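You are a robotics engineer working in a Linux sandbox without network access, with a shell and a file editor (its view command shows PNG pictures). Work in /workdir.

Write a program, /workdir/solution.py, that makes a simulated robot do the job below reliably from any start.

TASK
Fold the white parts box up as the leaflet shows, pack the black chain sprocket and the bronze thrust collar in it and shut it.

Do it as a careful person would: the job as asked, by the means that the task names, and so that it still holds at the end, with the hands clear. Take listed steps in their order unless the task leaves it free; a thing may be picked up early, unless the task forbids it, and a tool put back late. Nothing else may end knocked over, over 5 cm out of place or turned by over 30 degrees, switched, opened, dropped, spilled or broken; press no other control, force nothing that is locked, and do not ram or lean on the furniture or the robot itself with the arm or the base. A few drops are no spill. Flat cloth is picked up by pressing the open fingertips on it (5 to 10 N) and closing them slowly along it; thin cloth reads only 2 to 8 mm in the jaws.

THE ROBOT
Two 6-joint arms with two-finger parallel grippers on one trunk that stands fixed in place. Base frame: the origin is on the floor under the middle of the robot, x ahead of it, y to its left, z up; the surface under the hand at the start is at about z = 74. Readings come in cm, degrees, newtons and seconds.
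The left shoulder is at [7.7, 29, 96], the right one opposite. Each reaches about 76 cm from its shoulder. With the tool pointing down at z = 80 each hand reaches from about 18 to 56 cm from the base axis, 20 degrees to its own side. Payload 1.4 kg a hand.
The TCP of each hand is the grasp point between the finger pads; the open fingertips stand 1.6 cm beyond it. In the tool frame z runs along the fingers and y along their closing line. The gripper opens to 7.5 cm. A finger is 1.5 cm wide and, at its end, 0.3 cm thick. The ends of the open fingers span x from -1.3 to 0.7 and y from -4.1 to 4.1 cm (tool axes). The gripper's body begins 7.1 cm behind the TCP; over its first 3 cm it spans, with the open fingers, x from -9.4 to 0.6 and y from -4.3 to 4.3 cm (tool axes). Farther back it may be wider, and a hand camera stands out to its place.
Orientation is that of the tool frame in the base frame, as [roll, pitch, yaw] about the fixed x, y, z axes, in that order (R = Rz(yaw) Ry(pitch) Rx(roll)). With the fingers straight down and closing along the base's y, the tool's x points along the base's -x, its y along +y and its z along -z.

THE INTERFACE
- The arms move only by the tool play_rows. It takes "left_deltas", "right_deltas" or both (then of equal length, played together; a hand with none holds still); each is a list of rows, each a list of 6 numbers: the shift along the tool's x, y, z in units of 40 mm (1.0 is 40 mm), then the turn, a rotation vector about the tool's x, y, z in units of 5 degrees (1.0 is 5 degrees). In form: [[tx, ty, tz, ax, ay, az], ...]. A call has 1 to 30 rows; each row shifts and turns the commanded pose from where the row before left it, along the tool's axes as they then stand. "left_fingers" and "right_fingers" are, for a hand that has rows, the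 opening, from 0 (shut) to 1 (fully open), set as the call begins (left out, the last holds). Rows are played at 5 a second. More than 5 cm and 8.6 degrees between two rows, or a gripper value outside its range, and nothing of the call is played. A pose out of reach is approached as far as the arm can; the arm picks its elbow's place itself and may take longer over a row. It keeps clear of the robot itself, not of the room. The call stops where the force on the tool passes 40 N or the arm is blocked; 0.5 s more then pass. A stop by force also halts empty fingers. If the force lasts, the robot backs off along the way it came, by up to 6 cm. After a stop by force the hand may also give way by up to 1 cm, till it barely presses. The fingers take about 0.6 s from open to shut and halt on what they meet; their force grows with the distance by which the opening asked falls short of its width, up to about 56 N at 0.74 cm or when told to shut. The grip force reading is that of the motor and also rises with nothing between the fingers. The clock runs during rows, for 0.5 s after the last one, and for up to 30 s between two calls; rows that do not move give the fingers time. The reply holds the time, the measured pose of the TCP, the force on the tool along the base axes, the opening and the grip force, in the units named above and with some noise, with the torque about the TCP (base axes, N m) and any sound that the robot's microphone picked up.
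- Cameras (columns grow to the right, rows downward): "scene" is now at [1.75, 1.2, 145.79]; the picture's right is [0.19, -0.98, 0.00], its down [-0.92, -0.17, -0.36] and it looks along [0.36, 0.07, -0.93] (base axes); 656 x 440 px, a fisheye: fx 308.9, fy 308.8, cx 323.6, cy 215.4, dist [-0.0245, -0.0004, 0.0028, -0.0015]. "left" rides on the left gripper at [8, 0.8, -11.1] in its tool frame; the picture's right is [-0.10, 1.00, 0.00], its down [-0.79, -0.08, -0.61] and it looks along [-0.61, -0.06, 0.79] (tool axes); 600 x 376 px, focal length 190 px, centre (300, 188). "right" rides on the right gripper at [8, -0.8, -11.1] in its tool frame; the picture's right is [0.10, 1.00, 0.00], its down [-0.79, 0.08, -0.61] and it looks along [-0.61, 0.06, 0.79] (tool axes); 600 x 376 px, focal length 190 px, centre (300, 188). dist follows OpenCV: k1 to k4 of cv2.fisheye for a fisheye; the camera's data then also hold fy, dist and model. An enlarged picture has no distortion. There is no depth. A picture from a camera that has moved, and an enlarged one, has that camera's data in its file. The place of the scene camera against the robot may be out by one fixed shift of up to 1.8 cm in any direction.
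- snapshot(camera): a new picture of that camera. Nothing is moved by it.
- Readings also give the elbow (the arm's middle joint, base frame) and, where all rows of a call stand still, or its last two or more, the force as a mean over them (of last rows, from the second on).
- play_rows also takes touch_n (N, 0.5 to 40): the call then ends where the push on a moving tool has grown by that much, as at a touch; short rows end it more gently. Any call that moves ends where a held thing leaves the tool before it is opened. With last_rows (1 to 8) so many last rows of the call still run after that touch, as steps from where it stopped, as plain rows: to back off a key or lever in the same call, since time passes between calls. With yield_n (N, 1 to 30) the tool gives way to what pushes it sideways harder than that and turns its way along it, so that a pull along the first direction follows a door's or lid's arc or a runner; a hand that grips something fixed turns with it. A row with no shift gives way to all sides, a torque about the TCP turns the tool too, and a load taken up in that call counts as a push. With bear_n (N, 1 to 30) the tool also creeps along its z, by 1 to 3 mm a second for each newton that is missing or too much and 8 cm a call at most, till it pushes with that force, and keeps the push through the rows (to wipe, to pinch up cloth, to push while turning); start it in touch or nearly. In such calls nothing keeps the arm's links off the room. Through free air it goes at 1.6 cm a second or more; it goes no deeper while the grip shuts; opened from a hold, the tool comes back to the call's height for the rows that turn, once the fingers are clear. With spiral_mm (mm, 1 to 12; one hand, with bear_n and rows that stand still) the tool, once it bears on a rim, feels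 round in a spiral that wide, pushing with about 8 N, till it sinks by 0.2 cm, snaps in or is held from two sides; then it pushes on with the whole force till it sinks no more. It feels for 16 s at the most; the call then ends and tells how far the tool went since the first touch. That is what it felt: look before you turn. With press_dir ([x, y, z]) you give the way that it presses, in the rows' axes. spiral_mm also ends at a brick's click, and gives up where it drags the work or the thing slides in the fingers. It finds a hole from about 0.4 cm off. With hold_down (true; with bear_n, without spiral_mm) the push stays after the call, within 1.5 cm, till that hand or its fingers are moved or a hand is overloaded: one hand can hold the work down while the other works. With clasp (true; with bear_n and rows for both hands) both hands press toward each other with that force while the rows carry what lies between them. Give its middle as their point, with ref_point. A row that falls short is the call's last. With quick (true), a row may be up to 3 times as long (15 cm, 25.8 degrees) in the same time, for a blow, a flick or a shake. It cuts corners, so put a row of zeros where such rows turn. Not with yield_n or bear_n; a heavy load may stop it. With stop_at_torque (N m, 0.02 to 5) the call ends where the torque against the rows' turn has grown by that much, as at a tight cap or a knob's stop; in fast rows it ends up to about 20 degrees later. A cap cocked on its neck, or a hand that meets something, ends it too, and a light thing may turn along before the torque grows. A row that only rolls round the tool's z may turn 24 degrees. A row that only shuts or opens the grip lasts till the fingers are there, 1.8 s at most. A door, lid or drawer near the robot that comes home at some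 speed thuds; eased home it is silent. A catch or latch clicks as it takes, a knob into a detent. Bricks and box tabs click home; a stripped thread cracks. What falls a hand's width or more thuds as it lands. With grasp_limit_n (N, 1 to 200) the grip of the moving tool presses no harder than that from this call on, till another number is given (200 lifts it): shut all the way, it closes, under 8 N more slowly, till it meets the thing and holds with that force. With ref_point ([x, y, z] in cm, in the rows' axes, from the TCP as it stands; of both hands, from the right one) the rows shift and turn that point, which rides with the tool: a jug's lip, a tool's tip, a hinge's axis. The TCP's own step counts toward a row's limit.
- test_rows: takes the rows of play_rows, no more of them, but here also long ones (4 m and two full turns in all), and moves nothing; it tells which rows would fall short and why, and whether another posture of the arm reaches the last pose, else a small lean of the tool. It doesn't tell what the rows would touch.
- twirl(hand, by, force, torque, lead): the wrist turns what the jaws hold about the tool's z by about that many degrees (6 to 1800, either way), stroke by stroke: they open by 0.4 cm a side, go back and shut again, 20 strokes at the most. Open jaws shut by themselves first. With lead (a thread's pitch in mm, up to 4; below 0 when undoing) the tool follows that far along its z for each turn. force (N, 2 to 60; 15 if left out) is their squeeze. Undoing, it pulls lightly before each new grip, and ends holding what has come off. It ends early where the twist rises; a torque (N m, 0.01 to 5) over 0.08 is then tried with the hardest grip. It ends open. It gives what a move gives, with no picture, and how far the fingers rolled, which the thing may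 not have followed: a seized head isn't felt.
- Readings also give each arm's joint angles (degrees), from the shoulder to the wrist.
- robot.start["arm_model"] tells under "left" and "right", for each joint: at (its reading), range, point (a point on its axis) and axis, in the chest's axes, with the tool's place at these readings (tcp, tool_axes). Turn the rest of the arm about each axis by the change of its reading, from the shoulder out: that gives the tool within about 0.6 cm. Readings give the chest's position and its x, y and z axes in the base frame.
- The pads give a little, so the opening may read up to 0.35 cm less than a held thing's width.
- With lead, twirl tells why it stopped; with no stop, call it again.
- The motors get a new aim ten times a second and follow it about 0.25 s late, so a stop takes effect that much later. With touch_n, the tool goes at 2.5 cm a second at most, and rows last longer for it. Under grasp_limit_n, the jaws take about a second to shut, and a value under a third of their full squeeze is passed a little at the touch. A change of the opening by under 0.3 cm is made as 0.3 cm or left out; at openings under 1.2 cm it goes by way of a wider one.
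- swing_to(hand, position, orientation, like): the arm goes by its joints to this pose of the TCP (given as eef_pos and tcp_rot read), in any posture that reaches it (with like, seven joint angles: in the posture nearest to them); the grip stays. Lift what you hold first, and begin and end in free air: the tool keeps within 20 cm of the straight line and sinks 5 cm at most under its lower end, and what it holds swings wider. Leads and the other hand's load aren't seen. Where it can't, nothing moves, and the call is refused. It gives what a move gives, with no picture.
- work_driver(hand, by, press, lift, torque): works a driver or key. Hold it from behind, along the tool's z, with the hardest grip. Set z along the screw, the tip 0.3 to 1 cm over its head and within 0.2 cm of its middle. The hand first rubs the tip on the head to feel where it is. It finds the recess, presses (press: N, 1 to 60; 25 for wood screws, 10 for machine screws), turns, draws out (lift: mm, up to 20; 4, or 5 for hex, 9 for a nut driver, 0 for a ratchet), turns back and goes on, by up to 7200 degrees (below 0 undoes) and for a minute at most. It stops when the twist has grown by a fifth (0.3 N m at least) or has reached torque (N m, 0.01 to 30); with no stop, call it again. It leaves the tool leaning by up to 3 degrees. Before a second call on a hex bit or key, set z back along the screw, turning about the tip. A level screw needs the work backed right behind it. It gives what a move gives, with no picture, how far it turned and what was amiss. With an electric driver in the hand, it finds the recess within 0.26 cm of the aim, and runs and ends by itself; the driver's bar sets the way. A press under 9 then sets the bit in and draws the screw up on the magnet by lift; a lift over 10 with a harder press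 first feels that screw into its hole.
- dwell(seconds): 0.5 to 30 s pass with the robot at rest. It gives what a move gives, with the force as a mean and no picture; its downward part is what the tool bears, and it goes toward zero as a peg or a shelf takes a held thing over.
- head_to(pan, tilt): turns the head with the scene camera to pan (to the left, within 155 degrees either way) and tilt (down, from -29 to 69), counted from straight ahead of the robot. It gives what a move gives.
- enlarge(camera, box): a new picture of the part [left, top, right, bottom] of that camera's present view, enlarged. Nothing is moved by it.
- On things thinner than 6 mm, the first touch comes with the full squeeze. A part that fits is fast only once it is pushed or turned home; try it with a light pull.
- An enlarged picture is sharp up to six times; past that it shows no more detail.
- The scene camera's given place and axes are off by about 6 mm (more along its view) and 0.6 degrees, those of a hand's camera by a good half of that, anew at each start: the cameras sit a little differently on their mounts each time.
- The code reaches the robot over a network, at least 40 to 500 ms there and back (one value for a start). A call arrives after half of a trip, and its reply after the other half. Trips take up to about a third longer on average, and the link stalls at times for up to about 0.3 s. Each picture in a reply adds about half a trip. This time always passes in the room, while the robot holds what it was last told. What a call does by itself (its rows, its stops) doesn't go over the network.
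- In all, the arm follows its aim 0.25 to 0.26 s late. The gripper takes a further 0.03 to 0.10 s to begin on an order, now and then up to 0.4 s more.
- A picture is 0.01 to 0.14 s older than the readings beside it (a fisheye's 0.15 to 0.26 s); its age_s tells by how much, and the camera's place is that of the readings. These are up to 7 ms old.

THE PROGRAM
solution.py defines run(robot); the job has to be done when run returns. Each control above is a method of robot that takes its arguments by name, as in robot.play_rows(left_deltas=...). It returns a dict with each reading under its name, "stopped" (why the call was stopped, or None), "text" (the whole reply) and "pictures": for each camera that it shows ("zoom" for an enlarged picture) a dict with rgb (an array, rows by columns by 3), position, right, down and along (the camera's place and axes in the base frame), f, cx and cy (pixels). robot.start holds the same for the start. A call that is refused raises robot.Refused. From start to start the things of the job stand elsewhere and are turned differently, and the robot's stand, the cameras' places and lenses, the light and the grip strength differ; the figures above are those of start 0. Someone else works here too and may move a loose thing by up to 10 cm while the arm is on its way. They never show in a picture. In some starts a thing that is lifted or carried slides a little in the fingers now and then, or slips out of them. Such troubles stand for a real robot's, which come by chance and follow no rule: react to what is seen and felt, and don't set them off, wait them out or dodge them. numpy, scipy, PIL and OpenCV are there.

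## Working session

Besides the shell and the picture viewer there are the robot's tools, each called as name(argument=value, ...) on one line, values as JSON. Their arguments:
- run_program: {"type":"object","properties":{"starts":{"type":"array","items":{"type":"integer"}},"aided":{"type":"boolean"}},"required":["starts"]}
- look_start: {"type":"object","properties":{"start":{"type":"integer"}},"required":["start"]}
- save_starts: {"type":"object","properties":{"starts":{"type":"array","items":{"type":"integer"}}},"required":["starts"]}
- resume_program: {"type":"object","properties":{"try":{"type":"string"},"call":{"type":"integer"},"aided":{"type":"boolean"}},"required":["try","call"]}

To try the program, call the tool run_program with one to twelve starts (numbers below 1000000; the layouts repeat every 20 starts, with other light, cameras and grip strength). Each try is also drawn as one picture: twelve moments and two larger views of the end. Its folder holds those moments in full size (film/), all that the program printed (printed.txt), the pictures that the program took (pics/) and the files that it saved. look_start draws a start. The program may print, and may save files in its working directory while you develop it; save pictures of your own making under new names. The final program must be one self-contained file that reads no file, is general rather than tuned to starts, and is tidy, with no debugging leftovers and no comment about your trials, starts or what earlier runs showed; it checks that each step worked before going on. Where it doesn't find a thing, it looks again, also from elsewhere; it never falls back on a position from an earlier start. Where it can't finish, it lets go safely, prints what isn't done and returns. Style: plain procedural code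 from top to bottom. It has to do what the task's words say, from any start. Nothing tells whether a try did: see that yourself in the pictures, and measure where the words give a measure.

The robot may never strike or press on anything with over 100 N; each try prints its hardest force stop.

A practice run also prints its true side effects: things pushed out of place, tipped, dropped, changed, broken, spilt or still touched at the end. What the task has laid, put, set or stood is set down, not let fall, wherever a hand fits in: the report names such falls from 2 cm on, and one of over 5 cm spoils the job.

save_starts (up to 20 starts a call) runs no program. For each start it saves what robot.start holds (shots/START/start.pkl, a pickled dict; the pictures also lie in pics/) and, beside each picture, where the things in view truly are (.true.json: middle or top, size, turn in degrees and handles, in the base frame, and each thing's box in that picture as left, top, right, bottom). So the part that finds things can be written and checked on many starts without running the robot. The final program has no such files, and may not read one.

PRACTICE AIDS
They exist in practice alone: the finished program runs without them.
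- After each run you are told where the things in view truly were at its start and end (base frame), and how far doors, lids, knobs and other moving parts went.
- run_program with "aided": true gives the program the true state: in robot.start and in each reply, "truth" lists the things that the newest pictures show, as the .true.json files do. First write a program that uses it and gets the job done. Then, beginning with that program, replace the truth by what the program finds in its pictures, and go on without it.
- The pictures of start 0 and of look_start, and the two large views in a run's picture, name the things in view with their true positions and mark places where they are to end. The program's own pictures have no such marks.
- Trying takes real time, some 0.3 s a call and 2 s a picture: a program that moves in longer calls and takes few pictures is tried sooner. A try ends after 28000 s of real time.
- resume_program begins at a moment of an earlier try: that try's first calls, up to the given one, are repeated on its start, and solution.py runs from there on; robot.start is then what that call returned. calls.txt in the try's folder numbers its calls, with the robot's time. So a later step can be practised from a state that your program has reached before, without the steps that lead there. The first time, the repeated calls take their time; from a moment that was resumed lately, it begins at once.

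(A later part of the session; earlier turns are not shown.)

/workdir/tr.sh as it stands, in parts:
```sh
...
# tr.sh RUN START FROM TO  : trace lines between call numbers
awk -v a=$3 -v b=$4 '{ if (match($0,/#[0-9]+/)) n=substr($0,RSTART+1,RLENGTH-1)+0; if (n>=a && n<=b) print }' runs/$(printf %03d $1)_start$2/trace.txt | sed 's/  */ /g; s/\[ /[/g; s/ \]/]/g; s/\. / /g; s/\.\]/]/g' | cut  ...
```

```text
  File "solution.py", line 1778, in run
    finish(lambda:(begin(robot),do_steps(0,99)))
    ~~~~~~^^^^^^^^^^^^^^^^^^^^^^^^^^^^^^^^^^^^^^
  File "solution.py", line 1770, in finish
    try: body()
         ~~~~^^
  File "solution.py", line 1778, in <lambda>
    finish(lambda:(begin(robot),do_steps(0,99)))
                                ~~~~~~~~^^^^^^
  File "solution.py", line 1762, in do_steps
    if RETRY: attempt(do,ways,*goal)
              ~~~~~~~^^^^^^^^^^^^^^^
  File "solution.py", line 1635, in attempt
    return step(*arguments)
  File "solution.py", line 1096, in fold_flap
    work = arrive(ways)
  File "solution.py", line 824, in arrive
    S.way = way = last or station(ways)
                          ~~~~~~~^^^^^^
  File "solution.py", line 811, in station
    hold = holds[reach[:, score.argmax()].argmax()]
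                          ~~~~~~~~~~~~^^
ValueError: attempt to get argmax of an empty sequence

start 6: the program ran to its end; ended at 1004 s after 477 calls; force stops 1, the hardest at 40 N; side effects: none; picture: runs/049_start6/film.png
truly, at the start (base frame, cm): white parts box middle [39.1, 4.6, 74.1], turned 0.0 degrees; black chain sprocket middle [34.1, -24.8, 74.8], turned -45.0 degrees; white parts box inside top [39.1, 4.8, 74.3], turned 0.0 degrees; bronze thrust collar middle [52.1, -18.4, 74.8], turned 160.0 degrees; white parts box left side middle [28.7, 4.6, 74.1], turned to -0.0 degrees (shut 90.0, open 0.0); white parts box left back ear middle [28.7, 14.9, 74.1], turned to 0.0 degrees (shut 90.0, open 0.0); white parts box back wall middle [39.1, 15.0, 74.1], turned to -0.0 degrees (shut 90.0, open 0.0); white parts box left front ear middle [28.7, -5.6, 74.1], turned to -0.0 degrees (shut 90.0, open 0.0); white parts box front wall middle [39.1, -5.8, 74.1], turned to -0.0 degrees (shut 90.0, open 0.0); white parts box right side middle [49.5, 4.6, 74.1], turned to -0.0 degrees (shut 90.0, open 0.0); white parts box left lid wing middle [29.9, 25.3, 74.1], turned to 0.0 degrees (shut 90.0, open 0.0); white parts box wall top middle [39.1, -8.9, 74.1], turned to -0.0 degrees (shut 90.0, open 0.0); white parts box lid middle [39.2, 24.9, 74.1], turned to 0.0 degrees (shut 90.0, open 0.0); white parts box right back ear middle [49.5, 14.8, 74.1], turned to 0.0 degrees (shut 90.0, open 0.0); white parts box inner wall middle [39.1, -12.0, 74.1], turned to -0.0 degrees (shut 90.0, open 0.0); white parts box right front ear middle [49.5, -5.7, 74.1], turned to -0.0 degrees (shut 90.0, open 0.0)
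truly, at the end (base frame, cm): white parts box middle [41.5, 6.4, 74.2], turned 7.0 degrees; black chain sprocket middle [50.3, -32.7, 74.8], turned -60.0 degrees; white parts box inside top [41.5, 6.6, 74.3], turned 7.0 degrees; bronze thrust collar middle [40.4, -32.9, 74.8], turned 141.0 degrees; white parts box lid flap middle [37.9, 36.0, 74.2], turned to 0.0 degrees (shut 90.0, open 0.0); white parts box left lid wing middle [29.8, 25.8, 74.2], turned to 0.5 degrees (shut 90.0, open 0.0); white parts box lid middle [39.1, 26.6, 74.1], turned to 0.0 degrees (shut 90.0, open 0.0); white parts box left back ear middle [35.1, 13.4, 77.6], turned to 83.5 degrees (shut 90.0, open 0.0); white parts box right lid wing middle [48.3, 28.0, 74.2], turned to 0.2 degrees (shut 90.0, open 0.0); white parts box back wall middle [40.3, 16.8, 74.1], turned to -0.0 degrees (shut 90.0, open 0.0); white parts box right back ear middle [45.8, 14.7, 77.3], turned to 82.9 degrees (shut 90.0, open 0.0); white parts box left side middle [33.2, 5.4, 76.8], turned to 75.1 degrees (shut 90.0, open 0.0); white parts box wall top middle [43.0, -5.4, 78.1], turned to 31.9 degrees (shut 90.0, open 0.0); white parts box inner wall middle [42.7, -3.4, 80.2], turned to 66.9 degrees (shut 90.0, open 0.0); white parts box left front ear middle [37.0, -1.7, 77.6], turned to 85.5 degrees (shut 90.0, open 0.0); white parts box right side middle [49.6, 7.4, 76.9], turned to 80.9 degrees (shut 90.0, open 0.0)
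truly, parts that move: white parts box left side turns from 90 (shut) to 0 (open) degrees: -0 at the start, -0 to 129.6 on the way, 75.1 at the end; white parts box left back ear turns from 90 (shut) to 0 (open) degrees: 0 at the start, 0 to 147 on the way, 83.5 at the end; white parts box back wall turns from 90 (shut) to 0 (open) degrees: -0 at the start, -1.6 to 1.1 on the way, -0 at the end; white parts box left front ear turns from 90 (shut) to 0 (open) degrees: -0 at the start, -0 to 146.1 on the way, 85.5 at the end; white parts box front wall turns from 90 (shut) to 0 (open) degrees: -0 at the start, -0.1 to 90.6 on the way, 41.1 at the end; white parts box right side turns from 90 (shut) to 0 (open) degrees: -0 at the start, -0 to 136.4 on the way, 80.9 at the end; white parts box left lid wing turns from 90 (shut) to 0 (open) degrees: 0 at the start, 0 to 0.6 on the way, 0.5 at the end; white parts box wall top turns from 90 (shut) to 0 (open) degrees: -0 at the start, -0 to 60.7 on the way, 31.9 at the end
the left hand stopped short: out of reach; trying again
the tabs haven't clicked; trying again
the tabs haven't clicked; trying again
FAILED the right hand stopped short: stopped in row 4 (right hand): the force on the tool passed its limit at 40 N (the readings are from after the stop); the commanded pose is now the measured one
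1003 #477 end top=32 inner=67 s-=75 e--=86 e-+=84 s+=81 e++=83 B[41.5, 6.4, 74.2],7,0
real 3137

start 8: the program ran to its end; ended at 1263 s after 538 calls; force stops 2, the hardest at 40 N; side effects: none; picture: runs/049_start8/film.png
truly, at the start (base frame, cm): white parts box middle [30.0, 4.0, 74.1], turned 19.0 degrees; black chain sprocket middle [55.1, -3.4, 74.8], turned -4.0 degrees; white parts box inside top [29.9, 4.1, 74.3], turned 19.0 degrees; bronze thrust collar middle [24.6, -20.1, 74.8], turned 82.0 degrees; white parts box back wall middle [26.6, 13.8, 74.1], turned to -0.0 degrees (shut 90.0, open 0.0); white parts box right back ear middle [36.5, 17.0, 74.1], turned to 0.0 degrees (shut 90.0, open 0.0); white parts box right side middle [39.8, 7.3, 74.1], turned to -0.0 degrees (shut 90.0, open 0.0); white parts box left back ear middle [16.8, 10.3, 74.1], turned to 0.0 degrees (shut 90.0, open 0.0); white parts box lid middle [23.4, 23.2, 74.1], turned to -0.0 degrees (shut 90.0, open 0.0); white parts box inner wall middle [35.4, -11.7, 74.1], turned to -0.0 degrees (shut 90.0, open 0.0); white parts box left side middle [20.1, 0.6, 74.1], turned to -0.0 degrees (shut 90.0, open 0.0); white parts box right lid wing middle [32.1, 26.5, 74.1], turned to 0.0 degrees (shut 90.0, open 0.0); white parts box front wall middle [33.4, -5.9, 74.1], turned to -0.0 degrees (shut 90.0, open 0.0); white parts box right front ear middle [43.1, -2.4, 74.1], turned to -0.0 degrees (shut 90.0, open 0.0); white parts box wall top middle [34.4, -8.8, 74.1], turned to -0.0 degrees (shut 90.0, open 0.0); white parts box left front ear middle [23.5, -9.1, 74.1], turned to -0.0 degrees (shut 90.0, open 0.0)
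truly, at the end (base frame, cm): white parts box middle [33.8, -9.9, 74.2], turned -7.0 degrees; black chain sprocket middle [51.0, -26.0, 74.8], turned -29.0 degrees; white parts box inside top [33.9, -9.7, 74.3], turned -7.0 degrees; bronze thrust collar middle [29.8, -33.2, 74.8], turned 43.0 degrees; white parts box wall top middle [32.5, -20.9, 78.8], turned to 33.9 degrees (shut 90.0, open 0.0); white parts box inner wall middle [32.8, -18.4, 80.1], turned to 73.8 degrees (shut 90.0, open 0.0); white parts box front wall middle [32.7, -19.2, 76.3], turned to 51.8 degrees (shut 90.0, open 0.0); white parts box left front ear middle [27.5, -16.7, 77.5], turned to 86.4 degrees (shut 90.0, open 0.0); white parts box right front ear middle [38.4, -18.0, 77.5], turned to 86.3 degrees (shut 90.0, open 0.0); white parts box lid flap middle [37.3, 19.7, 74.2], turned to 0.0 degrees (shut 90.0, open 0.0); white parts box left lid wing middle [27.0, 11.7, 74.2], turned to 0.8 degrees (shut 90.0, open 0.0); white parts box left side middle [25.6, -8.9, 76.8], turned to 75.9 degrees (shut 90.0, open 0.0); white parts box right side middle [42.1, -10.8, 76.8], turned to 76.0 degrees (shut 90.0, open 0.0); white parts box lid middle [36.2, 10.3, 74.1], turned to 0.0 degrees (shut 90.0, open 0.0); box leaflet middle [60.9, 28.9, 87.3], turned -82.0 degrees; white parts box left back ear middle [29.3, -1.6, 77.5], turned to 82.6 degrees (shut 90.0, open 0.0)
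truly, parts that move: white parts box back wall turns from 90 (shut) to 0 (open) degrees: -0 at the start, -1.5 to 0.5 on the way, -0 at the end; white parts box right back ear turns from 90 (shut) to 0 (open) degrees: 0 at the start, -0.3 to 147.4 on the way, 85.8 at the end; white parts box right side turns from 90 (shut) to 0 (open) degrees: -0 at the start, -0 to 132.1 on the way, 76 at the end; white parts box left back ear turns from 90 (shut) to 0 (open) degrees: 0 at the start, 0 to 146.2 on the way, 82.6 at the end; white parts box lid turns from 90 (shut) to 0 (open) degrees: -0 at the start, -0.3 to 1.1 on the way, 0 at the end; white parts box inner wall turns from 90 (shut) to 0 (open) degrees: -0 at the start, -0 to 126.5 on the way, 73.8 at the end; white parts box left side turns from 90 (shut) to 0 (open) degrees: -0 at the start, -0 to 129.2 on the way, 75.9 at the end; white parts box right lid wing turns from 90 (shut) to 0 (open) degrees: 0 at the start, 0 to 0.2 on the way, 0.2 at the end
the right hand stopped short: stopped in row 1 (right hand): the force on the tool passed its limit at 40 N (the readings are from after the stop); the commanded pose is now the measured one; trying again
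the tabs haven't clicked; trying again
the right hand stopped short: stopped in row 7 (right hand): the arm was blocked; the commanded pose is now the measured one; trying again
the right hand stopped short: out of reach; trying again
FAILED the right hand stopped short: stopped in row 7 (right hand): the force on the tool passed its limit at 40 N (the readings are from after the stop); the commanded pose is now the measured one
1263 #538 end front=52 top=34 inner=74 s-=76 e--=86 e-+=83 s+=76 e+-=86 B[33.8, -9.9, 74.2],-7,0
real 3864

start 11: the program ran to its end; ended at 1520 s after 653 calls; force stops 3, the hardest at 40 N; side effects: none; picture: runs/049_start11/film.png
truly, at the start (base frame, cm): white parts box middle [28.4, 18.3, 74.1], turned -17.0 degrees; black chain sprocket middle [36.8, -6.4, 74.8], turned 119.0 degrees; white parts box inside top [28.4, 18.4, 74.3], turned -17.0 degrees; bronze thrust collar middle [27.3, -12.2, 74.8], turned -147.0 degrees; white parts box inner wall middle [23.4, 2.5, 74.1], turned to -0.0 degrees (shut 90.0, open 0.0); white parts box right front ear middle [35.2, 5.4, 74.1], turned to -0.0 degrees (shut 90.0, open 0.0); white parts box wall top middle [24.3, 5.4, 74.1], turned to -0.0 degrees (shut 90.0, open 0.0); white parts box left side middle [18.4, 21.4, 74.1], turned to -0.0 degrees (shut 90.0, open 0.0); white parts box back wall middle [31.5, 28.2, 74.1], turned to -0.0 degrees (shut 90.0, open 0.0); white parts box front wall middle [25.3, 8.3, 74.1], turned to -0.0 degrees (shut 90.0, open 0.0); white parts box right side middle [38.3, 15.2, 74.1], turned to -0.0 degrees (shut 90.0, open 0.0); white parts box left back ear middle [21.5, 31.2, 74.1], turned to 0.0 degrees (shut 90.0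, open 0.0); white parts box left front ear middle [15.4, 11.6, 74.1], turned to -0.0 degrees (shut 90.0, open 0.0); white parts box right back ear middle [41.4, 25.0, 74.1], turned to 0.0 degrees (shut 90.0, open 0.0); white parts box lid middle [34.5, 37.7, 74.1], turned to 0.0 degrees (shut 90.0, open 0.0); white parts box left lid wing middle [25.7, 40.8, 74.1], turned to 0.0 degrees (shut 90.0, open 0.0)
truly, at the end (base frame, cm): white parts box middle [35.6, 13.9, 74.2], turned -2.0 degrees; black chain sprocket middle [47.8, -27.3, 74.8], turned 83.0 degrees; white parts box inside top [35.6, 14.0, 74.3], turned -2.0 degrees; bronze thrust collar middle [26.3, -33.7, 74.8], turned 164.0 degrees; white parts box left lid wing middle [27.1, 34.8, 74.2], turned to 0.3 degrees (shut 90.0, open 0.0); white parts box left back ear middle [30.5, 21.6, 77.4], turned to 85.6 degrees (shut 90.0, open 0.0); white parts box lid middle [36.4, 34.2, 74.1], turned to 0.0 degrees (shut 90.0, open 0.0); white parts box lid flap middle [36.7, 43.6, 74.2], turned to 0.0 degrees (shut 90.0, open 0.0); white parts box back wall middle [36.0, 24.3, 74.1], turned to -0.0 degrees (shut 90.0, open 0.0); white parts box right back ear middle [41.0, 21.2, 77.3], turned to 85.7 degrees (shut 90.0, open 0.0); white parts box right lid wing middle [45.7, 34.1, 74.2], turned to 0.2 degrees (shut 90.0, open 0.0); white parts box left side middle [27.4, 14.2, 76.9], turned to 78.7 degrees (shut 90.0, open 0.0); white parts box right side middle [43.6, 13.5, 76.9], turned to 81.4 degrees (shut 90.0, open 0.0); white parts box left front ear middle [29.9, 6.6, 77.4], turned to 86.2 degrees (shut 90.0, open 0.0); white parts box inner wall middle [35.2, 5.2, 80.2], turned to 72.2 degrees (shut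 90.0, open 0.0); white parts box right front ear middle [40.4, 6.1, 77.3], turned to 84.5 degrees (shut 90.0, open 0.0)
truly, parts that move: white parts box inner wall turns from 90 (shut) to 0 (open) degrees: -0 at the start, -0 to 122.6 on the way, 72.2 at the end; white parts box right front ear turns from 90 (shut) to 0 (open) degrees: -0 at the start, -5.8 to 146.9 on the way, 84.5 at the end; white parts box wall top turns from 90 (shut) to 0 (open) degrees: -0 at the start, -0.4 to 60.4 on the way, 32.9 at the end; white parts box left side turns from 90 (shut) to 0 (open) degrees: -0 at the start, -0 to 132.4 on the way, 78.7 at the end; white parts box back wall turns from 90 (shut) to 0 (open) degrees: -0 at the start, -1.7 to 1.4 on the way, -0 at the end; white parts box front wall turns from 90 (shut) to 0 (open) degrees: -0 at the start, -0.1 to 90.5 on the way, 51.6 at the end; white parts box right side turns from 90 (shut) to 0 (open) degrees: -0 at the start, -0 to 137.5 on the way, 81.4 at the end; white parts box left back ear turns from 90 (shut) to 0 (open) degrees: 0 at the start, 0 to 146.8 on the way, 85.6 at the end
the left hand stopped short: stopped in row 9 (left hand): the force on the tool passed its limit at 40 N (the readings are from after the stop); the commanded pose is now the measured one; trying again
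the box doesn't stay within reach; trying again
the right hand stopped short: stopped in row 2 (right hand): the force on the tool passed its limit at 40 N (the readings are from after the stop); the commanded pose is now the measured one; trying again
the right hand stopped short: stopped in row 7 (right hand): the arm was blocked; the commanded pose is now the measured one; trying again
the right hand stopped short: stopped in row 4 (right hand): the force on the tool passed its limit at 40 N (the readings are from after the stop); the commanded pose is now the measured one; trying again
FAILED the right hand stopped short: stopped in row 7 (right hand): the arm was blocked; the commanded pose is now the measured one
1519 #653 end inner=72 s-=79 e--=86 e-+=86 s+=81 e+-=84 e++=86 B[35.6, 13.9, 74.2],-2,0
real 4477

start 12: the program ran to its end; ended at 1070 s after 563 calls; force stops 3, the hardest at 40 N; side effects: none; picture: runs/049_start12/film.png
truly, at the start (base frame, cm): white parts box middle [40.9, 16.2, 74.1], turned -27.0 degrees; black chain sprocket middle [37.1, -7.8, 74.8], turned 108.0 degrees; white parts box inside top [40.9, 16.4, 74.3], turned -27.0 degrees; bronze thrust collar middle [54.0, -16.6, 74.8], turned -32.0 degrees; white parts box left side middle [31.6, 20.9, 74.1], turned to -0.0 degrees (shut 90.0, open 0.0); white parts box left back ear middle [36.3, 30.1, 74.1], turned to 0.0 degrees (shut 90.0, open 0.0); white parts box left front ear middle [26.9, 11.8, 74.1], turned to -0.0 degrees (shut 90.0, open 0.0); white parts box back wall middle [45.6, 25.5, 74.1], turned to -0.0 degrees (shut 90.0, open 0.0); white parts box front wall middle [36.1, 6.9, 74.1], turned to -0.0 degrees (shut 90.0, open 0.0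); white parts box wall top middle [34.7, 4.2, 74.1], turned to -0.0 degrees (shut 90.0, open 0.0); white parts box right side middle [50.1, 11.5, 74.1], turned to -0.0 degrees (shut 90.0, open 0.0); white parts box inner wall middle [33.3, 1.5, 74.1], turned to -0.0 degrees (shut 90.0, open 0.0); white parts box left lid wing middle [42.0, 38.8, 74.1], turned to 0.0 degrees (shut 90.0, open 0.0); white parts box right back ear middle [54.8, 20.6, 74.1], turned to 0.0 degrees (shut 90.0, open 0.0); white parts box lid middle [50.1, 34.3, 74.1], turned to 0.0 degrees (shut 90.0, open 0.0); white parts box right front ear middle [45.4, 2.3, 74.1], turned to -0.0 degrees (shut 90.0, open 0.0)
truly, at the end (base frame, cm): white parts box middle [36.0, 21.1, 74.2], turned -13.0 degrees; black chain sprocket middle [31.4, -32.8, 74.8], turned 66.0 degrees; white parts box inside top [36.1, 21.2, 74.3], turned -13.0 degrees; bronze thrust collar middle [42.2, -32.7, 74.8], turned -54.0 degrees; white parts box left back ear middle [32.4, 29.6, 77.5], turned to 85.4 degrees (shut 90.0, open 0.0); white parts box left side middle [28.0, 22.9, 76.8], turned to 77.0 degrees (shut 90.0, open 0.0); white parts box left lid wing middle [31.5, 43.3, 74.2], turned to 0.1 degrees (shut 90.0, open 0.0); white parts box back wall middle [38.3, 31.2, 74.2], turned to -0.0 degrees (shut 90.0, open 0.0); white parts box right back ear middle [42.8, 27.3, 77.3], turned to 85.5 degrees (shut 90.0, open 0.0); white parts box lid middle [40.5, 40.9, 74.1], turned to -0.0 degrees (shut 90.0, open 0.0); white parts box left front ear middle [29.1, 14.8, 77.5], turned to 84.6 degrees (shut 90.0, open 0.0); white parts box lid flap middle [42.5, 50.1, 74.2], turned to 0.0 degrees (shut 90.0, open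 0.0); white parts box right side middle [43.9, 19.3, 76.9], turned to 80.7 degrees (shut 90.0, open 0.0); white parts box right lid wing middle [49.6, 39.2, 74.2], turned to 0.1 degrees (shut 90.0, open 0.0); white parts box right front ear middle [39.5, 12.6, 77.3], turned to 85.6 degrees (shut 90.0, open 0.0); white parts box front wall middle [33.7, 10.9, 74.1], turned to -0.0 degrees (shut 90.0, open 0.0)
truly, parts that move: white parts box left side turns from 90 (shut) to 0 (open) degrees: -0 at the start, -0 to 133 on the way, 77 at the end; white parts box left back ear turns from 90 (shut) to 0 (open) degrees: 0 at the start, 0 to 147.4 on the way, 85.4 at the end; white parts box left front ear turns from 90 (shut) to 0 (open) degrees: -0 at the start, -0 to 145.9 on the way, 84.6 at the end; white parts box back wall turns from 90 (shut) to 0 (open) degrees: -0 at the start, -2.4 to 0.6 on the way, -0 at the end; white parts box front wall turns from 90 (shut) to 0 (open) degrees: -0 at the start, -0.2 to 0.8 on the way, -0 at the end; white parts box wall top turns from 90 (shut) to 0 (open) degrees: -0 at the start, -0.4 to 7.3 on the way, 0.1 at the end; white parts box right side turns from 90 (shut) to 0 (open) degrees: -0 at the start, -0 to 137 on the way, 80.7 at the end; white parts box inner wall turns from 90 (shut) to 0 (open) degrees: -0 at the start, -0 to 40.7 on the way, 18.7 at the end
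the left hand stopped short: stopped in row 3 (left hand): the force on the tool passed its limit at 40 N (the readings are from after the stop); the commanded pose is now the measured one; trying again
the left hand stopped short: stopped in row 2 (left hand): the force on the tool passed its limit at 40 N (the readings are from after the stop); the commanded pose is now the measured one; trying again
the box can't be brought within reach; trying again
the box can't be brought within reach; trying again
the box can't be brought within reach; trying again
FAILED the right hand stopped short: stopped in row 7 (right hand): the force on the tool passed its limit at 40 N (the readings are from after the stop); the commanded pose is now the measured one
1070 #563 end s-=77 e--=85 e-+=85 s+=81 e+-=86 e++=86 B[36.0, 21.1, 74.2],-13,0
real 2853

start 14: the program ran to its end; ended at 1027 s after 503 calls; force stops 1, the hardest at 40 N; side effects: none; picture: runs/049_start14/film.png
truly, at the start (base frame, cm): white parts box middle [32.9, 12.2, 74.1], turned -37.0 degrees; black chain sprocket middle [24.3, -14.6, 74.8], turned -173.0 degrees; white parts box inside top [33.0, 12.3, 74.3], turned -37.0 degrees; bronze thrust collar middle [48.2, -5.2, 74.8], turned 149.0 degrees; white parts box back wall middle [39.1, 20.5, 74.1], turned to -0.0 degrees (shut 90.0, open 0.0); white parts box left back ear middle [30.8, 26.7, 74.1], turned to 0.0 degrees (shut 90.0, open 0.0); white parts box lid middle [45.1, 28.4, 74.1], turned to 0.0 degrees (shut 90.0, open 0.0); white parts box right back ear middle [47.3, 14.1, 74.1], turned to 0.0 degrees (shut 90.0, open 0.0); white parts box left side middle [24.5, 18.5, 74.1], turned to -0.0 degrees (shut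 90.0, open 0.0); white parts box left lid wing middle [37.9, 34.3, 74.1], turned to 0.0 degrees (shut 90.0, open 0.0); white parts box right front ear middle [34.9, -2.3, 74.1], turned to -0.0 degrees (shut 90.0, open 0.0); white parts box right side middle [41.2, 5.9, 74.1], turned to -0.0 degrees (shut 90.0, open 0.0); white parts box right lid wing middle [52.7, 23.0, 74.1], turned to 0.0 degrees (shut 90.0, open 0.0); white parts box inner wall middle [22.8, -1.0, 74.1], turned to -0.0 degrees (shut 90.0, open 0.0); white parts box wall top middle [24.7, 1.4, 74.1], turned to -0.0 degrees (shut 90.0, open 0.0); white parts box front wall middle [26.6, 3.9, 74.1], turned to -0.0 degrees (shut 90.0, open 0.0)
truly, at the end (base frame, cm): white parts box middle [34.3, 18.0, 74.2], turned -10.0 degrees; black chain sprocket middle [30.2, -32.1, 74.8], turned 137.0 degrees; white parts box inside top [34.3, 18.2, 74.3], turned -10.0 degrees; bronze thrust collar middle [51.1, -24.2, 74.8], turned 122.0 degrees; white parts box left back ear middle [29.5, 26.5, 77.9], turned to 85.6 degrees (shut 90.0, open 0.0); white parts box left lid wing middle [28.7, 40.0, 74.2], turned to 0.7 degrees (shut 90.0, open 0.0); white parts box lid middle [37.8, 38.1, 74.1], turned to 0.0 degrees (shut 90.0, open 0.0); white parts box back wall middle [36.1, 28.3, 74.2], turned to -0.0 degrees (shut 90.0, open 0.0); white parts box left side middle [25.6, 19.6, 76.7], turned to 64.9 degrees (shut 90.0, open 0.0); white parts box right back ear middle [41.0, 24.5, 77.5], turned to 85.1 degrees (shut 90.0, open 0.0); white parts box lid flap middle [39.5, 47.3, 74.2], turned to 0.1 degrees (shut 90.0, open 0.0); white parts box right lid wing middle [47.0, 36.7, 74.2], turned to 0.1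 degrees (shut 90.0, open 0.0); white parts box left front ear middle [26.4, 10.7, 77.8], turned to 63.8 degrees (shut 90.0, open 0.0); white parts box right side middle [42.4, 16.6, 76.8], turned to 76.5 degrees (shut 90.0, open 0.0); white parts box inner wall middle [32.4, 7.2, 80.3], turned to 59.9 degrees (shut 90.0, open 0.0); white parts box right front ear middle [38.3, 9.7, 77.5], turned to 86.0 degrees (shut 90.0, open 0.0)
truly, parts that move: white parts box back wall turns from 90 (shut) to 0 (open) degrees: -0 at the start, -4.1 to 1.6 on the way, -0 at the end; white parts box left back ear turns from 90 (shut) to 0 (open) degrees: 0 at the start, -0.5 to 147.2 on the way, 85.6 at the end; white parts box lid turns from 90 (shut) to 0 (open) degrees: 0 at the start, -0.3 to 3.1 on the way, 0 at the end; white parts box right back ear turns from 90 (shut) to 0 (open) degrees: 0 at the start, 0 to 146.6 on the way, 85.1 at the end; white parts box left side turns from 90 (shut) to 0 (open) degrees: -0 at the start, -0 to 134.3 on the way, 64.9 at the end; white parts box left lid wing turns from 90 (shut) to 0 (open) degrees: 0 at the start, 0 to 0.7 on the way, 0.7 at the end; white parts box right front ear turns from 90 (shut) to 0 (open) degrees: -0 at the start, -0 to 147.2 on the way, 86 at the end; white parts box right side turns from 90 (shut) to 0 (open) degrees: -0 at the start, -0 to 131.6 on the way, 76.5 at the end
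the tabs haven't clicked; trying again
the tabs haven't clicked; trying again
the right hand stopped short: stopped in row 7 (right hand): the force on the tool passed its limit at 40 N (the readings are from after the stop); the commanded pose is now the measured one; trying again
FAILED the tabs haven't clicked
1027 #503 end inner=60 s-=65 e--=64 e-+=86 s+=76 e+-=86 e++=85 B[34.3, 18.0, 74.2],-10,0
real 3368

start 18: the program ran to its end; ended at 1021 s after 493 calls; force stops 1, the hardest at 40 N; side effects: none; picture: runs/049_start18/film.png
truly, at the start (base frame, cm): white parts box middle [28.8, 29.9, 74.1], turned -160.0 degrees; black chain sprocket middle [38.2, -8.7, 74.8], turned 78.0 degrees; white parts box inside top [28.9, 29.7, 74.3], turned -160.0 degrees; bronze thrust collar middle [50.9, -7.2, 74.8], turned -3.0 degrees; white parts box back wall middle [32.3, 20.1, 74.1], turned to -0.0 degrees (shut 90.0, open 0.0); white parts box right side middle [19.0, 26.4, 74.1], turned to -0.0 degrees (shut 90.0, open 0.0); white parts box left side middle [38.7, 33.4, 74.1], turned to -0.0 degrees (shut 90.0, open 0.0); white parts box right back ear middle [22.5, 16.7, 74.1], turned to 0.0 degrees (shut 90.0, open 0.0); white parts box left back ear middle [42.1, 23.7, 74.1], turned to 0.0 degrees (shut 90.0, open 0.0); white parts box front wall middle [25.3, 39.7, 74.1], turned to -0.0 degrees (shut 90.0, open 0.0); white parts box wall top middle [24.3, 42.6, 74.1], turned to -0.0 degrees (shut 90.0, open 0.0); white parts box left front ear middle [35.2, 43.0, 74.1], turned to -0.0 degrees (shut 90.0, open 0.0); white parts box lid middle [35.7, 10.7, 74.1], turned to 0.0 degrees (shut 90.0, open 0.0); white parts box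 inner wall middle [23.3, 45.5, 74.1], turned to -0.0 degrees (shut 90.0, open 0.0); white parts box right lid wing middle [27.0, 7.3, 74.1], turned to 0.0 degrees (shut 90.0, open 0.0); white parts box left lid wing middle [44.5, 13.6, 74.1], turned to 0.0 degrees (shut 90.0, open 0.0)
truly, at the end (base frame, cm): white parts box middle [37.2, 11.2, 74.2], turned 178.0 degrees; black chain sprocket middle [34.8, -29.1, 74.8], turned 47.0 degrees; white parts box inside top [37.2, 11.0, 74.3], turned 178.0 degrees; bronze thrust collar middle [49.7, -22.3, 74.8], turned -20.0 degrees; white parts box wall top middle [37.6, 22.3, 78.8], turned to 33.7 degrees (shut 90.0, open 0.0); white parts box inner wall middle [37.5, 19.8, 80.2], turned to 72.6 degrees (shut 90.0, open 0.0); white parts box right front ear middle [32.0, 18.9, 77.5], turned to 85.7 degrees (shut 90.0, open 0.0); white parts box front wall middle [37.6, 20.6, 76.3], turned to 51.9 degrees (shut 90.0, open 0.0); white parts box lid flap middle [36.1, -18.5, 74.2], turned to 0.0 degrees (shut 90.0, open 0.0); white parts box right side middle [28.9, 11.5, 76.8], turned to 76.2 degrees (shut 90.0, open 0.0); white parts box right lid wing middle [27.1, -9.1, 74.2], turned to 0.7 degrees (shut 90.0, open 0.0); white parts box lid middle [36.5, -9.1, 74.1], turned to -0.0 degrees (shut 90.0, open 0.0); white parts box left side middle [45.5, 10.9, 76.8], turned to 76.5 degrees (shut 90.0, open 0.0); white parts box right back ear middle [31.3, 3.0, 77.5], turned to 68.7 degrees (shut 90.0, open 0.0); white parts box left lid wing middle [45.7, -9.8, 74.2], turned to 0.1 degrees (shut 90.0, open 0.0); white parts box left back ear middle [42.4, 3.4, 77.5], turned to 85.4 degrees (shut 90.0, open 0.0)
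truly, parts that move: white parts box back wall turns from 90 (shut) to 0 (open) degrees: -0 at the start, -1.1 to 1.4 on the way, -0 at the end; white parts box right side turns from 90 (shut) to 0 (open) degrees: -0 at the start, -0 to 128.2 on the way, 76.2 at the end; white parts box left side turns from 90 (shut) to 0 (open) degrees: -0 at the start, -0 to 132 on the way, 76.5 at the end; white parts box right back ear turns from 90 (shut) to 0 (open) degrees: 0 at the start, 0 to 146.4 on the way, 68.7 at the end; white parts box left back ear turns from 90 (shut) to 0 (open) degrees: 0 at the start, 0 to 146.9 on the way, 85.4 at the end; white parts box front wall turns from 90 (shut) to 0 (open) degrees: -0 at the start, -0.1 to 91.3 on the way, 51.9 at the end; white parts box wall top turns from 90 (shut) to 0 (open) degrees: -0 at the start, -0 to 60.2 on the way, 33.7 at the end; white parts box left front ear turns from 90 (shut) to 0 (open) degrees: -0 at the start, -0 to 139 on the way, 81.4 at the end
the left hand stopped short: stopped in row 8 (left hand): the force on the tool passed its limit at 40 N (the readings are from after the stop); the commanded pose is now the measured one; trying again
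the tabs haven't clicked; trying again
the tabs haven't clicked; trying again
the tabs haven't clicked; trying again
FAILED the tabs haven't clicked
1021 #493 end front=52 top=34 inner=73 s-=76 e--=81 s+=76 e+-=86 e++=69 B[37.2, 11.2, 74.2],178,0
real 3539

start 19: the program ran to its end; ended at 198 s after 106 calls; force stops 0; side effects: none; picture: runs/049_start19/film.png
truly, at the start (base frame, cm): white parts box middle [33.8, 5.4, 74.1], turned -4.0 degrees; black chain sprocket middle [60.6, -13.6, 74.8], turned 154.0 degrees; white parts box inside top [33.8, 5.5, 74.3], turned -4.0 degrees; bronze thrust collar middle [48.9, -15.0, 74.8], turned 38.0 degrees; white parts box back wall middle [34.6, 15.8, 74.1], turned to -0.0 degrees (shut 90.0, open 0.0); white parts box left side middle [23.4, 6.1, 74.1], turned to -0.0 degrees (shut 90.0, open 0.0); white parts box left back ear middle [24.2, 16.3, 74.1], turned to 0.0 degrees (shut 90.0, open 0.0); white parts box right side middle [44.2, 4.6, 74.1], turned to -0.0 degrees (shut 90.0, open 0.0); white parts box front wall middle [33.1, -5.0, 74.1], turned to -0.0 degrees (shut 90.0, open 0.0); white parts box right back ear middle [44.9, 14.8, 74.1], turned to 0.0 degrees (shut 90.0, open 0.0); white parts box left front ear middle [22.7, -4.1, 74.1], turned to -0.0 degrees (shut 90.0, open 0.0); white parts box wall top middle [32.8, -8.1, 74.1], turned to -0.0 degrees (shut 90.0, open 0.0); white parts box lid middle [35.3, 25.6, 74.1], turned to 0.0 degrees (shut 90.0, open 0.0); white parts box inner wall middle [32.6, -11.2, 74.1], turned to -0.0 degrees (shut 90.0, open 0.0); white parts box left lid wing middle [26.0, 26.6, 74.1], turned to 0.0 degrees (shut 90.0, open 0.0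); white parts box right front ear middle [43.5, -5.6, 74.1], turned to -0.0 degrees (shut 90.0, open 0.0)
truly, at the end (base frame, cm): white parts box middle [33.8, 5.4, 74.1], turned -4.0 degrees; black chain sprocket middle [70.8, -13.0, 74.8], turned 152.0 degrees; white parts box inside top [33.8, 5.5, 74.3], turned -4.0 degrees; bronze thrust collar middle [48.5, -31.1, 74.8], turned 15.0 degrees; white parts box lid flap middle [36.0, 35.0, 74.1], turned to 0.0 degrees (shut 90.0, open 0.0); white parts box left lid wing middle [26.0, 26.6, 74.1], turned to 0.0 degrees (shut 90.0, open 0.0); white parts box lid middle [35.3, 25.6, 74.1], turned to 0.0 degrees (shut 90.0, open 0.0); white parts box left back ear middle [24.2, 16.3, 74.1], turned to 0.0 degrees (shut 90.0, open 0.0); white parts box right lid wing middle [44.6, 25.3, 74.1], turned to 0.0 degrees (shut 90.0, open 0.0); white parts box back wall middle [34.6, 15.8, 74.1], turned to -0.0 degrees (shut 90.0, open 0.0); white parts box inner wall middle [32.6, -11.2, 74.1], turned to -0.0 degrees (shut 90.0, open 0.0); white parts box right back ear middle [44.9, 14.8, 74.1], turned to 0.0 degrees (shut 90.0, open 0.0); white parts box wall top middle [32.8, -8.1, 74.1], turned to -0.0 degrees (shut 90.0, open 0.0); white parts box left side middle [23.4, 6.1, 74.1], turned to -0.0 degrees (shut 90.0, open 0.0); white parts box front wall middle [33.1, -5.0, 74.1], turned to -0.0 degrees (shut 90.0, open 0.0); white parts box left front ear middle [22.7, -4.1, 74.1], turned to -0.0 degrees (shut 90.0, open 0.0)
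truly, parts that move: white parts box back wall turns from 90 (shut) to 0 (open) degrees: -0 at the start, -0 to -0 on the way, -0 at the end; white parts box left side turns from 90 (shut) to 0 (open) degrees: -0 at the start, -0 to -0 on the way, -0 at the end; white parts box left back ear turns from 90 (shut) to 0 (open) degrees: 0 at the start, 0 to 0 on the way, 0 at the end; white parts box right side turns from 90 (shut) to 0 (open) degrees: -0 at the start, -0 to -0 on the way, -0 at the end; white parts box front wall turns from 90 (shut) to 0 (open) degrees: -0 at the start, -0 to -0 on the way, -0 at the end; white parts box right back ear turns from 90 (shut) to 0 (open) degrees: 0 at the start, 0 to 0 on the way, 0 at the end; white parts box left front ear turns from 90 (shut) to 0 (open) degrees: -0 at the start, -0 to -0 on the way, -0 at the end; white parts box wall top turns from 90 (shut) to 0 (open) degrees: -0 at the start, -0 to -0 on the way, -0 at the end
a part isn't where it was; trying again
the part isn't in the fingers; trying again
the part isn't in the fingers; trying again
FAILED a part is out of reach
197 #106 end  B[33.8, 5.4, 74.1],-4,0
real 460
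```

```bash
cd /workdir; for s in 0 1 3 4 5 6 8 11 12 14 18 19; do echo "--- $s"; grep -E "PRINT|CHECKPOINT (0|3|7|8)|RESET" runs/049_start$s/trace.txt | sed 's/stopped short: stopped in row/row/; s/(the readings.*measured one//; s/the commanded pose.*one//' | cut -c1-110 | uniq -c | head -14; done
```

```text
--- 0
      1 == 108 #62 CHECKPOINT 0  B[39.0, 14.9, 74.1],6,0
      1 PRINT #104 the left hand row 9 (left hand): the force on the tool passed its limit at 40 N ; trying again
      1 PRINT #139 the left hand row 9 (left hand): the force on the tool passed its limit at 41 N ; trying again
      1 == 389 #204 CHECKPOINT 3 inner=22 s-=75 s+=78 B[39.6, 31.9, 74.2],-28,0
      1 == 596 #287 CHECKPOINT 7 inner=22 s-=75 e-+=85 s+=80 e++=82 B[34.7, 8.8, 74.2],-5,0
      1 PRINT #343 the tabs haven't clicked; trying again
      1 PRINT #404 the tabs haven't clicked; trying again
      1 PRINT #465 the tabs haven't clicked; trying again
      1 PRINT #526 FAILED the tabs haven't clicked
      1 PRINT #531 1031 #531 end front=52 top=34 inner=72 s-=75 e-+=84 e+-=85 e++=81 B[36.8, 6.0, 74.2],-14,0
      1 PRINT #531 real 3414
--- 1
      1 == 109 #62 CHECKPOINT 0  B[43.1, 10.2, 74.1],0,0
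      1 == 484 #239 CHECKPOINT 3 inner=19 s-=75 s+=80 B[39.7, 11.6, 74.2],19,0
      1 == 700 #326 CHECKPOINT 7 inner=19 e--=86 e-+=85 e+-=86 e++=86 B[35.7, 1.7, 74.2],3,0
      1 PRINT #391 the tabs haven't clicked; trying again
      1 VISION RESET
      1 PRINT #431 the right hand row 7 (right hand): the arm was blocked; ; trying again
      1 PRINT #500 the right hand row 4 (right hand): the force on the tool passed its limit at 40 N ; trying again
      2 VISION RESET
      1 PRINT #537 FAILED the right hand row 5 (right hand): the arm was blocked; 
      1 PRINT #546 1141 #546 end top=34 inner=72 s-=75 e--=86 e-+=81 s+=81 e++=85 B[37.1, 16.8, 74.2],-13,0
      1 PRINT #546 real 3515
--- 3
      1 PRINT #28 a part isn't where it was; trying again
      1 == 132 #77 CHECKPOINT 0  B[38.8, 12.5, 74.1],9,0
      1 == 440 #226 CHECKPOINT 3 inner=18 s-=79 s+=74 B[39.3, 11.7, 74.2],20,0
      1 == 657 #312 CHECKPOINT 7 inner=18 s-=79 e--=86 e-+=86 e++=86 B[36.2, 6.1, 74.2],4,0
      1 VISION RESET
      1 PRINT #368 the tabs haven't clicked; trying again
      1 PRINT #429 the tabs haven't clicked; trying again
      2 VISION RESET
      1 PRINT #491 the tabs haven't clicked; trying again
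      1 VISION RESET
      1 PRINT #553 FAILED the tabs haven't clicked
      1 PRINT #558 1120 #558 end top=26 inner=57 s-=78 e--=86 e-+=79 s+=72 e++=86 B[37.3, 6.2, 74.2],1,0
      1 PRINT #558 real 3648
--- 4
      1 == 107 #63 CHECKPOINT 0  B[31.2, 20.8, 74.1],-15,0
      1 == 351 #184 CHECKPOINT 3 s-=76 s+=79 B[39.3, 15.5, 74.2],17,0
      1 == 590 #283 CHECKPOINT 7 top=2 inner=18 e--=85 e-+=86 e+-=86 e++=87 B[31.6, 3.1, 74.2],1,0
      1 PRINT #305 the left hand stopped short: out of reach; trying again
      1 PRINT #389 the tabs haven't clicked; trying again
      1 PRINT #466 the tabs haven't clicked; trying again
      1 VISION RESET
      1 PRINT #543 FAILED the tabs haven't clicked
      1 PRINT #548 1044 #548 end front=52 top=34 inner=72 s-=76 e-+=71 e++=87 B[34.5, 5.3, 74.2],-2,0
      1 PRINT #548 real 3356
--- 5
      6 VISION RESET
      1 PRINT #62 the right hand row 1 (right hand): the held thing left the tool; ; trying again
      1 PRINT #83 the right hand row 2 (right hand): the force on the tool passed its limit at 40 N ; trying again
      1 == 187 #115 CHECKPOINT 0  B[38.7, 28.8, 74.1],0,0
     12 VISION RESET
      1 PRINT #247 the inner won't stay up; trying again
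     12 VISION RESET
      1 PRINT #388 the inner won't stay up; trying again
     43 VISION RESET
      1 PRINT #705 the box can't be brought within reach; trying again
     17 VISION RESET
      1 PRINT #799 the box can't be brought within reach; trying again
     21 VISION RESET
--- 6
      1 == 114 #62 CHECKPOINT 0  B[39.1, 4.6, 74.1],0,0
      1 == 352 #173 CHECKPOINT 3 s-=75 s+=80 B[39.1, 15.8, 74.2],17,0
      1 == 566 #256 CHECKPOINT 7 inner=18 s-=75 e-+=86 s+=81 e++=83 B[33.7, 9.6, 74.2],1,0
      1 PRINT #270 the left hand stopped short: out of reach; trying again
      1 PRINT #346 the tabs haven't clicked; trying again
      1 PRINT #415 the tabs haven't clicked; trying again
      1 VISION RESET
      1 PRINT #465 FAILED the right hand row 4 (right hand): the force on the tool passed its limit at 40 N 
      1 PRINT #477 1003 #477 end top=32 inner=67 s-=75 e--=86 e-+=84 s+=81 e++=83 B[41.5, 6.4, 74.2],7,0
      1 PRINT #477 real 3137
--- 8
      1 PRINT #35 the right hand row 1 (right hand): the force on the tool passed its limit at 40 N ; trying again
      1 == 167 #83 CHECKPOINT 0  B[30.0, 4.0, 74.1],19,0
      1 == 437 #203 CHECKPOINT 3 inner=19 s-=75 s+=74 B[39.0, 9.3, 74.2],16,0
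      1 == 676 #289 CHECKPOINT 7 inner=19 e--=86 e-+=86 e++=86 B[37.3, 2.8, 74.2],9,0
      1 PRINT #354 the tabs haven't clicked; trying again
      1 PRINT #402 the right hand row 7 (right hand): the arm was blocked; ; trying again
      1 PRINT #475 the right hand stopped short: out of reach; trying again
      1 PRINT #526 FAILED the right hand row 7 (right hand): the force on the tool passed its limit at 40 N 
      1 PRINT #538 1263 #538 end front=52 top=34 inner=74 s-=76 e--=86 e-+=83 s+=76 e+-=86 B[33.8, -9.9, 74.2],-7,0
      1 PRINT #538 real 3864
--- 11
      1 == 130 #64 CHECKPOINT 0  B[28.4, 18.3, 74.1],-17,0
      1 PRINT #105 the left hand row 9 (left hand): the force on the tool passed its limit at 40 N ; trying again
      1 == 555 #244 CHECKPOINT 3 s-=78 s+=80 B[38.1, 14.9, 74.2],12,0
      1 PRINT #311 the box doesn't stay within reach; trying again
      1 == 928 #387 CHECKPOINT 7 inner=21 s-=79 e-+=86 s+=81 e++=86 B[34.9, 8.0, 74.2],-7,0
      1 PRINT #462 the right hand row 2 (right hand): the force on the tool passed its limit at 40 N ; trying again
      1 PRINT #549 the right hand row 7 (right hand): the arm was blocked; ; trying again
      1 PRINT #594 the right hand row 4 (right hand): the force on the tool passed its limit at 40 N ; trying again
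      1 PRINT #641 FAILED the right hand row 7 (right hand): the arm was blocked; 
      1 PRINT #653 1519 #653 end inner=72 s-=79 e--=86 e-+=86 s+=81 e+-=84 e++=86 B[35.6, 13.9, 74.2],-2,0
      1 PRINT #653 real 4477
--- 12
      1 == 108 #63 CHECKPOINT 0  B[40.9, 16.2, 74.1],-27,0
      1 PRINT #133 the left hand row 3 (left hand): the force on the tool passed its limit at 40 N ; trying again
      1 PRINT #151 the left hand row 2 (left hand): the force on the tool passed its limit at 40 N ; trying again
      1 VISION RESET
      1 == 481 #256 CHECKPOINT 3 inner=19 s-=78 s+=80 B[39.1, 27.0, 74.2],-31,0
      1 == 720 #351 CHECKPOINT 7 inner=19 e--=85 e-+=86 s+=81 e+-=86 B[37.7, 0.3, 74.2],-15,0
      1 PRINT #399 the box can't be brought within reach; trying again
      1 PRINT #454 the box can't be brought within reach; trying again
      1 PRINT #509 the box can't be brought within reach; trying again
      2 VISION RESET
      1 PRINT #551 FAILED the right hand row 7 (right hand): the force on the tool passed its limit at 40 N 
      1 PRINT #563 1070 #563 end s-=77 e--=85 e-+=85 s+=81 e+-=86 e++=86 B[36.0, 21.1, 74.2],-13,0
      1 PRINT #563 real 2853
--- 14
      1 == 108 #63 CHECKPOINT 0  B[32.9, 12.2, 74.1],-37,0
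      1 == 299 #153 CHECKPOINT 3 inner=19 s-=75 s+=75 B[39.7, 31.4, 74.2],-41,0
      1 == 505 #236 CHECKPOINT 7 inner=19 e--=85 e-+=86 e+-=86 e++=86 B[36.3, 0.5, 74.2],-10,0
      1 PRINT #300 the tabs haven't clicked; trying again
      1 VISION RESET
      1 PRINT #371 the tabs haven't clicked; trying again
      1 VISION RESET
      1 PRINT #429 the right hand row 7 (right hand): the force on the tool passed its limit at 40 N ; trying again
      1 PRINT #498 FAILED the tabs haven't clicked
      1 PRINT #503 1027 #503 end inner=60 s-=65 e--=64 e-+=86 s+=76 e+-=86 e++=85 B[34.3, 18.0, 74.2],-10,0
      1 PRINT #503 real 3368
--- 18
      1 == 109 #61 CHECKPOINT 0  B[28.8, 29.9, 74.1],-160,0
      1 PRINT #125 the left hand row 8 (left hand): the force on the tool passed its limit at 40 N ; trying again
      1 == 331 #170 CHECKPOINT 3 inner=19 s-=75 s+=76 B[36.9, 21.2, 74.2],-160,0
      1 == 540 #251 CHECKPOINT 7 inner=19 s-=76 e--=81 s+=76 e+-=85 e++=86 B[35.3, 8.7, 74.2],176,0
      1 PRINT #307 the tabs haven't clicked; trying again
      1 PRINT #367 the tabs haven't clicked; trying again
      1 PRINT #427 the tabs haven't clicked; trying again
      1 PRINT #488 FAILED the tabs haven't clicked
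      1 PRINT #493 1021 #493 end front=52 top=34 inner=73 s-=76 e--=81 s+=76 e+-=86 e++=69 B[37.2, 11.2, 74.2],178,0
      1 PRINT #493 real 3539
--- 19
      1 PRINT #48 a part isn't where it was; trying again
      1 PRINT #70 the part isn't in the fingers; trying again
      1 PRINT #92 the part isn't in the fingers; trying again
      1 PRINT #102 FAILED a part is out of reach
      1 PRINT #106 197 #106 end  B[33.8, 5.4, 74.1],-4,0
      1 PRINT #106 real 460
```

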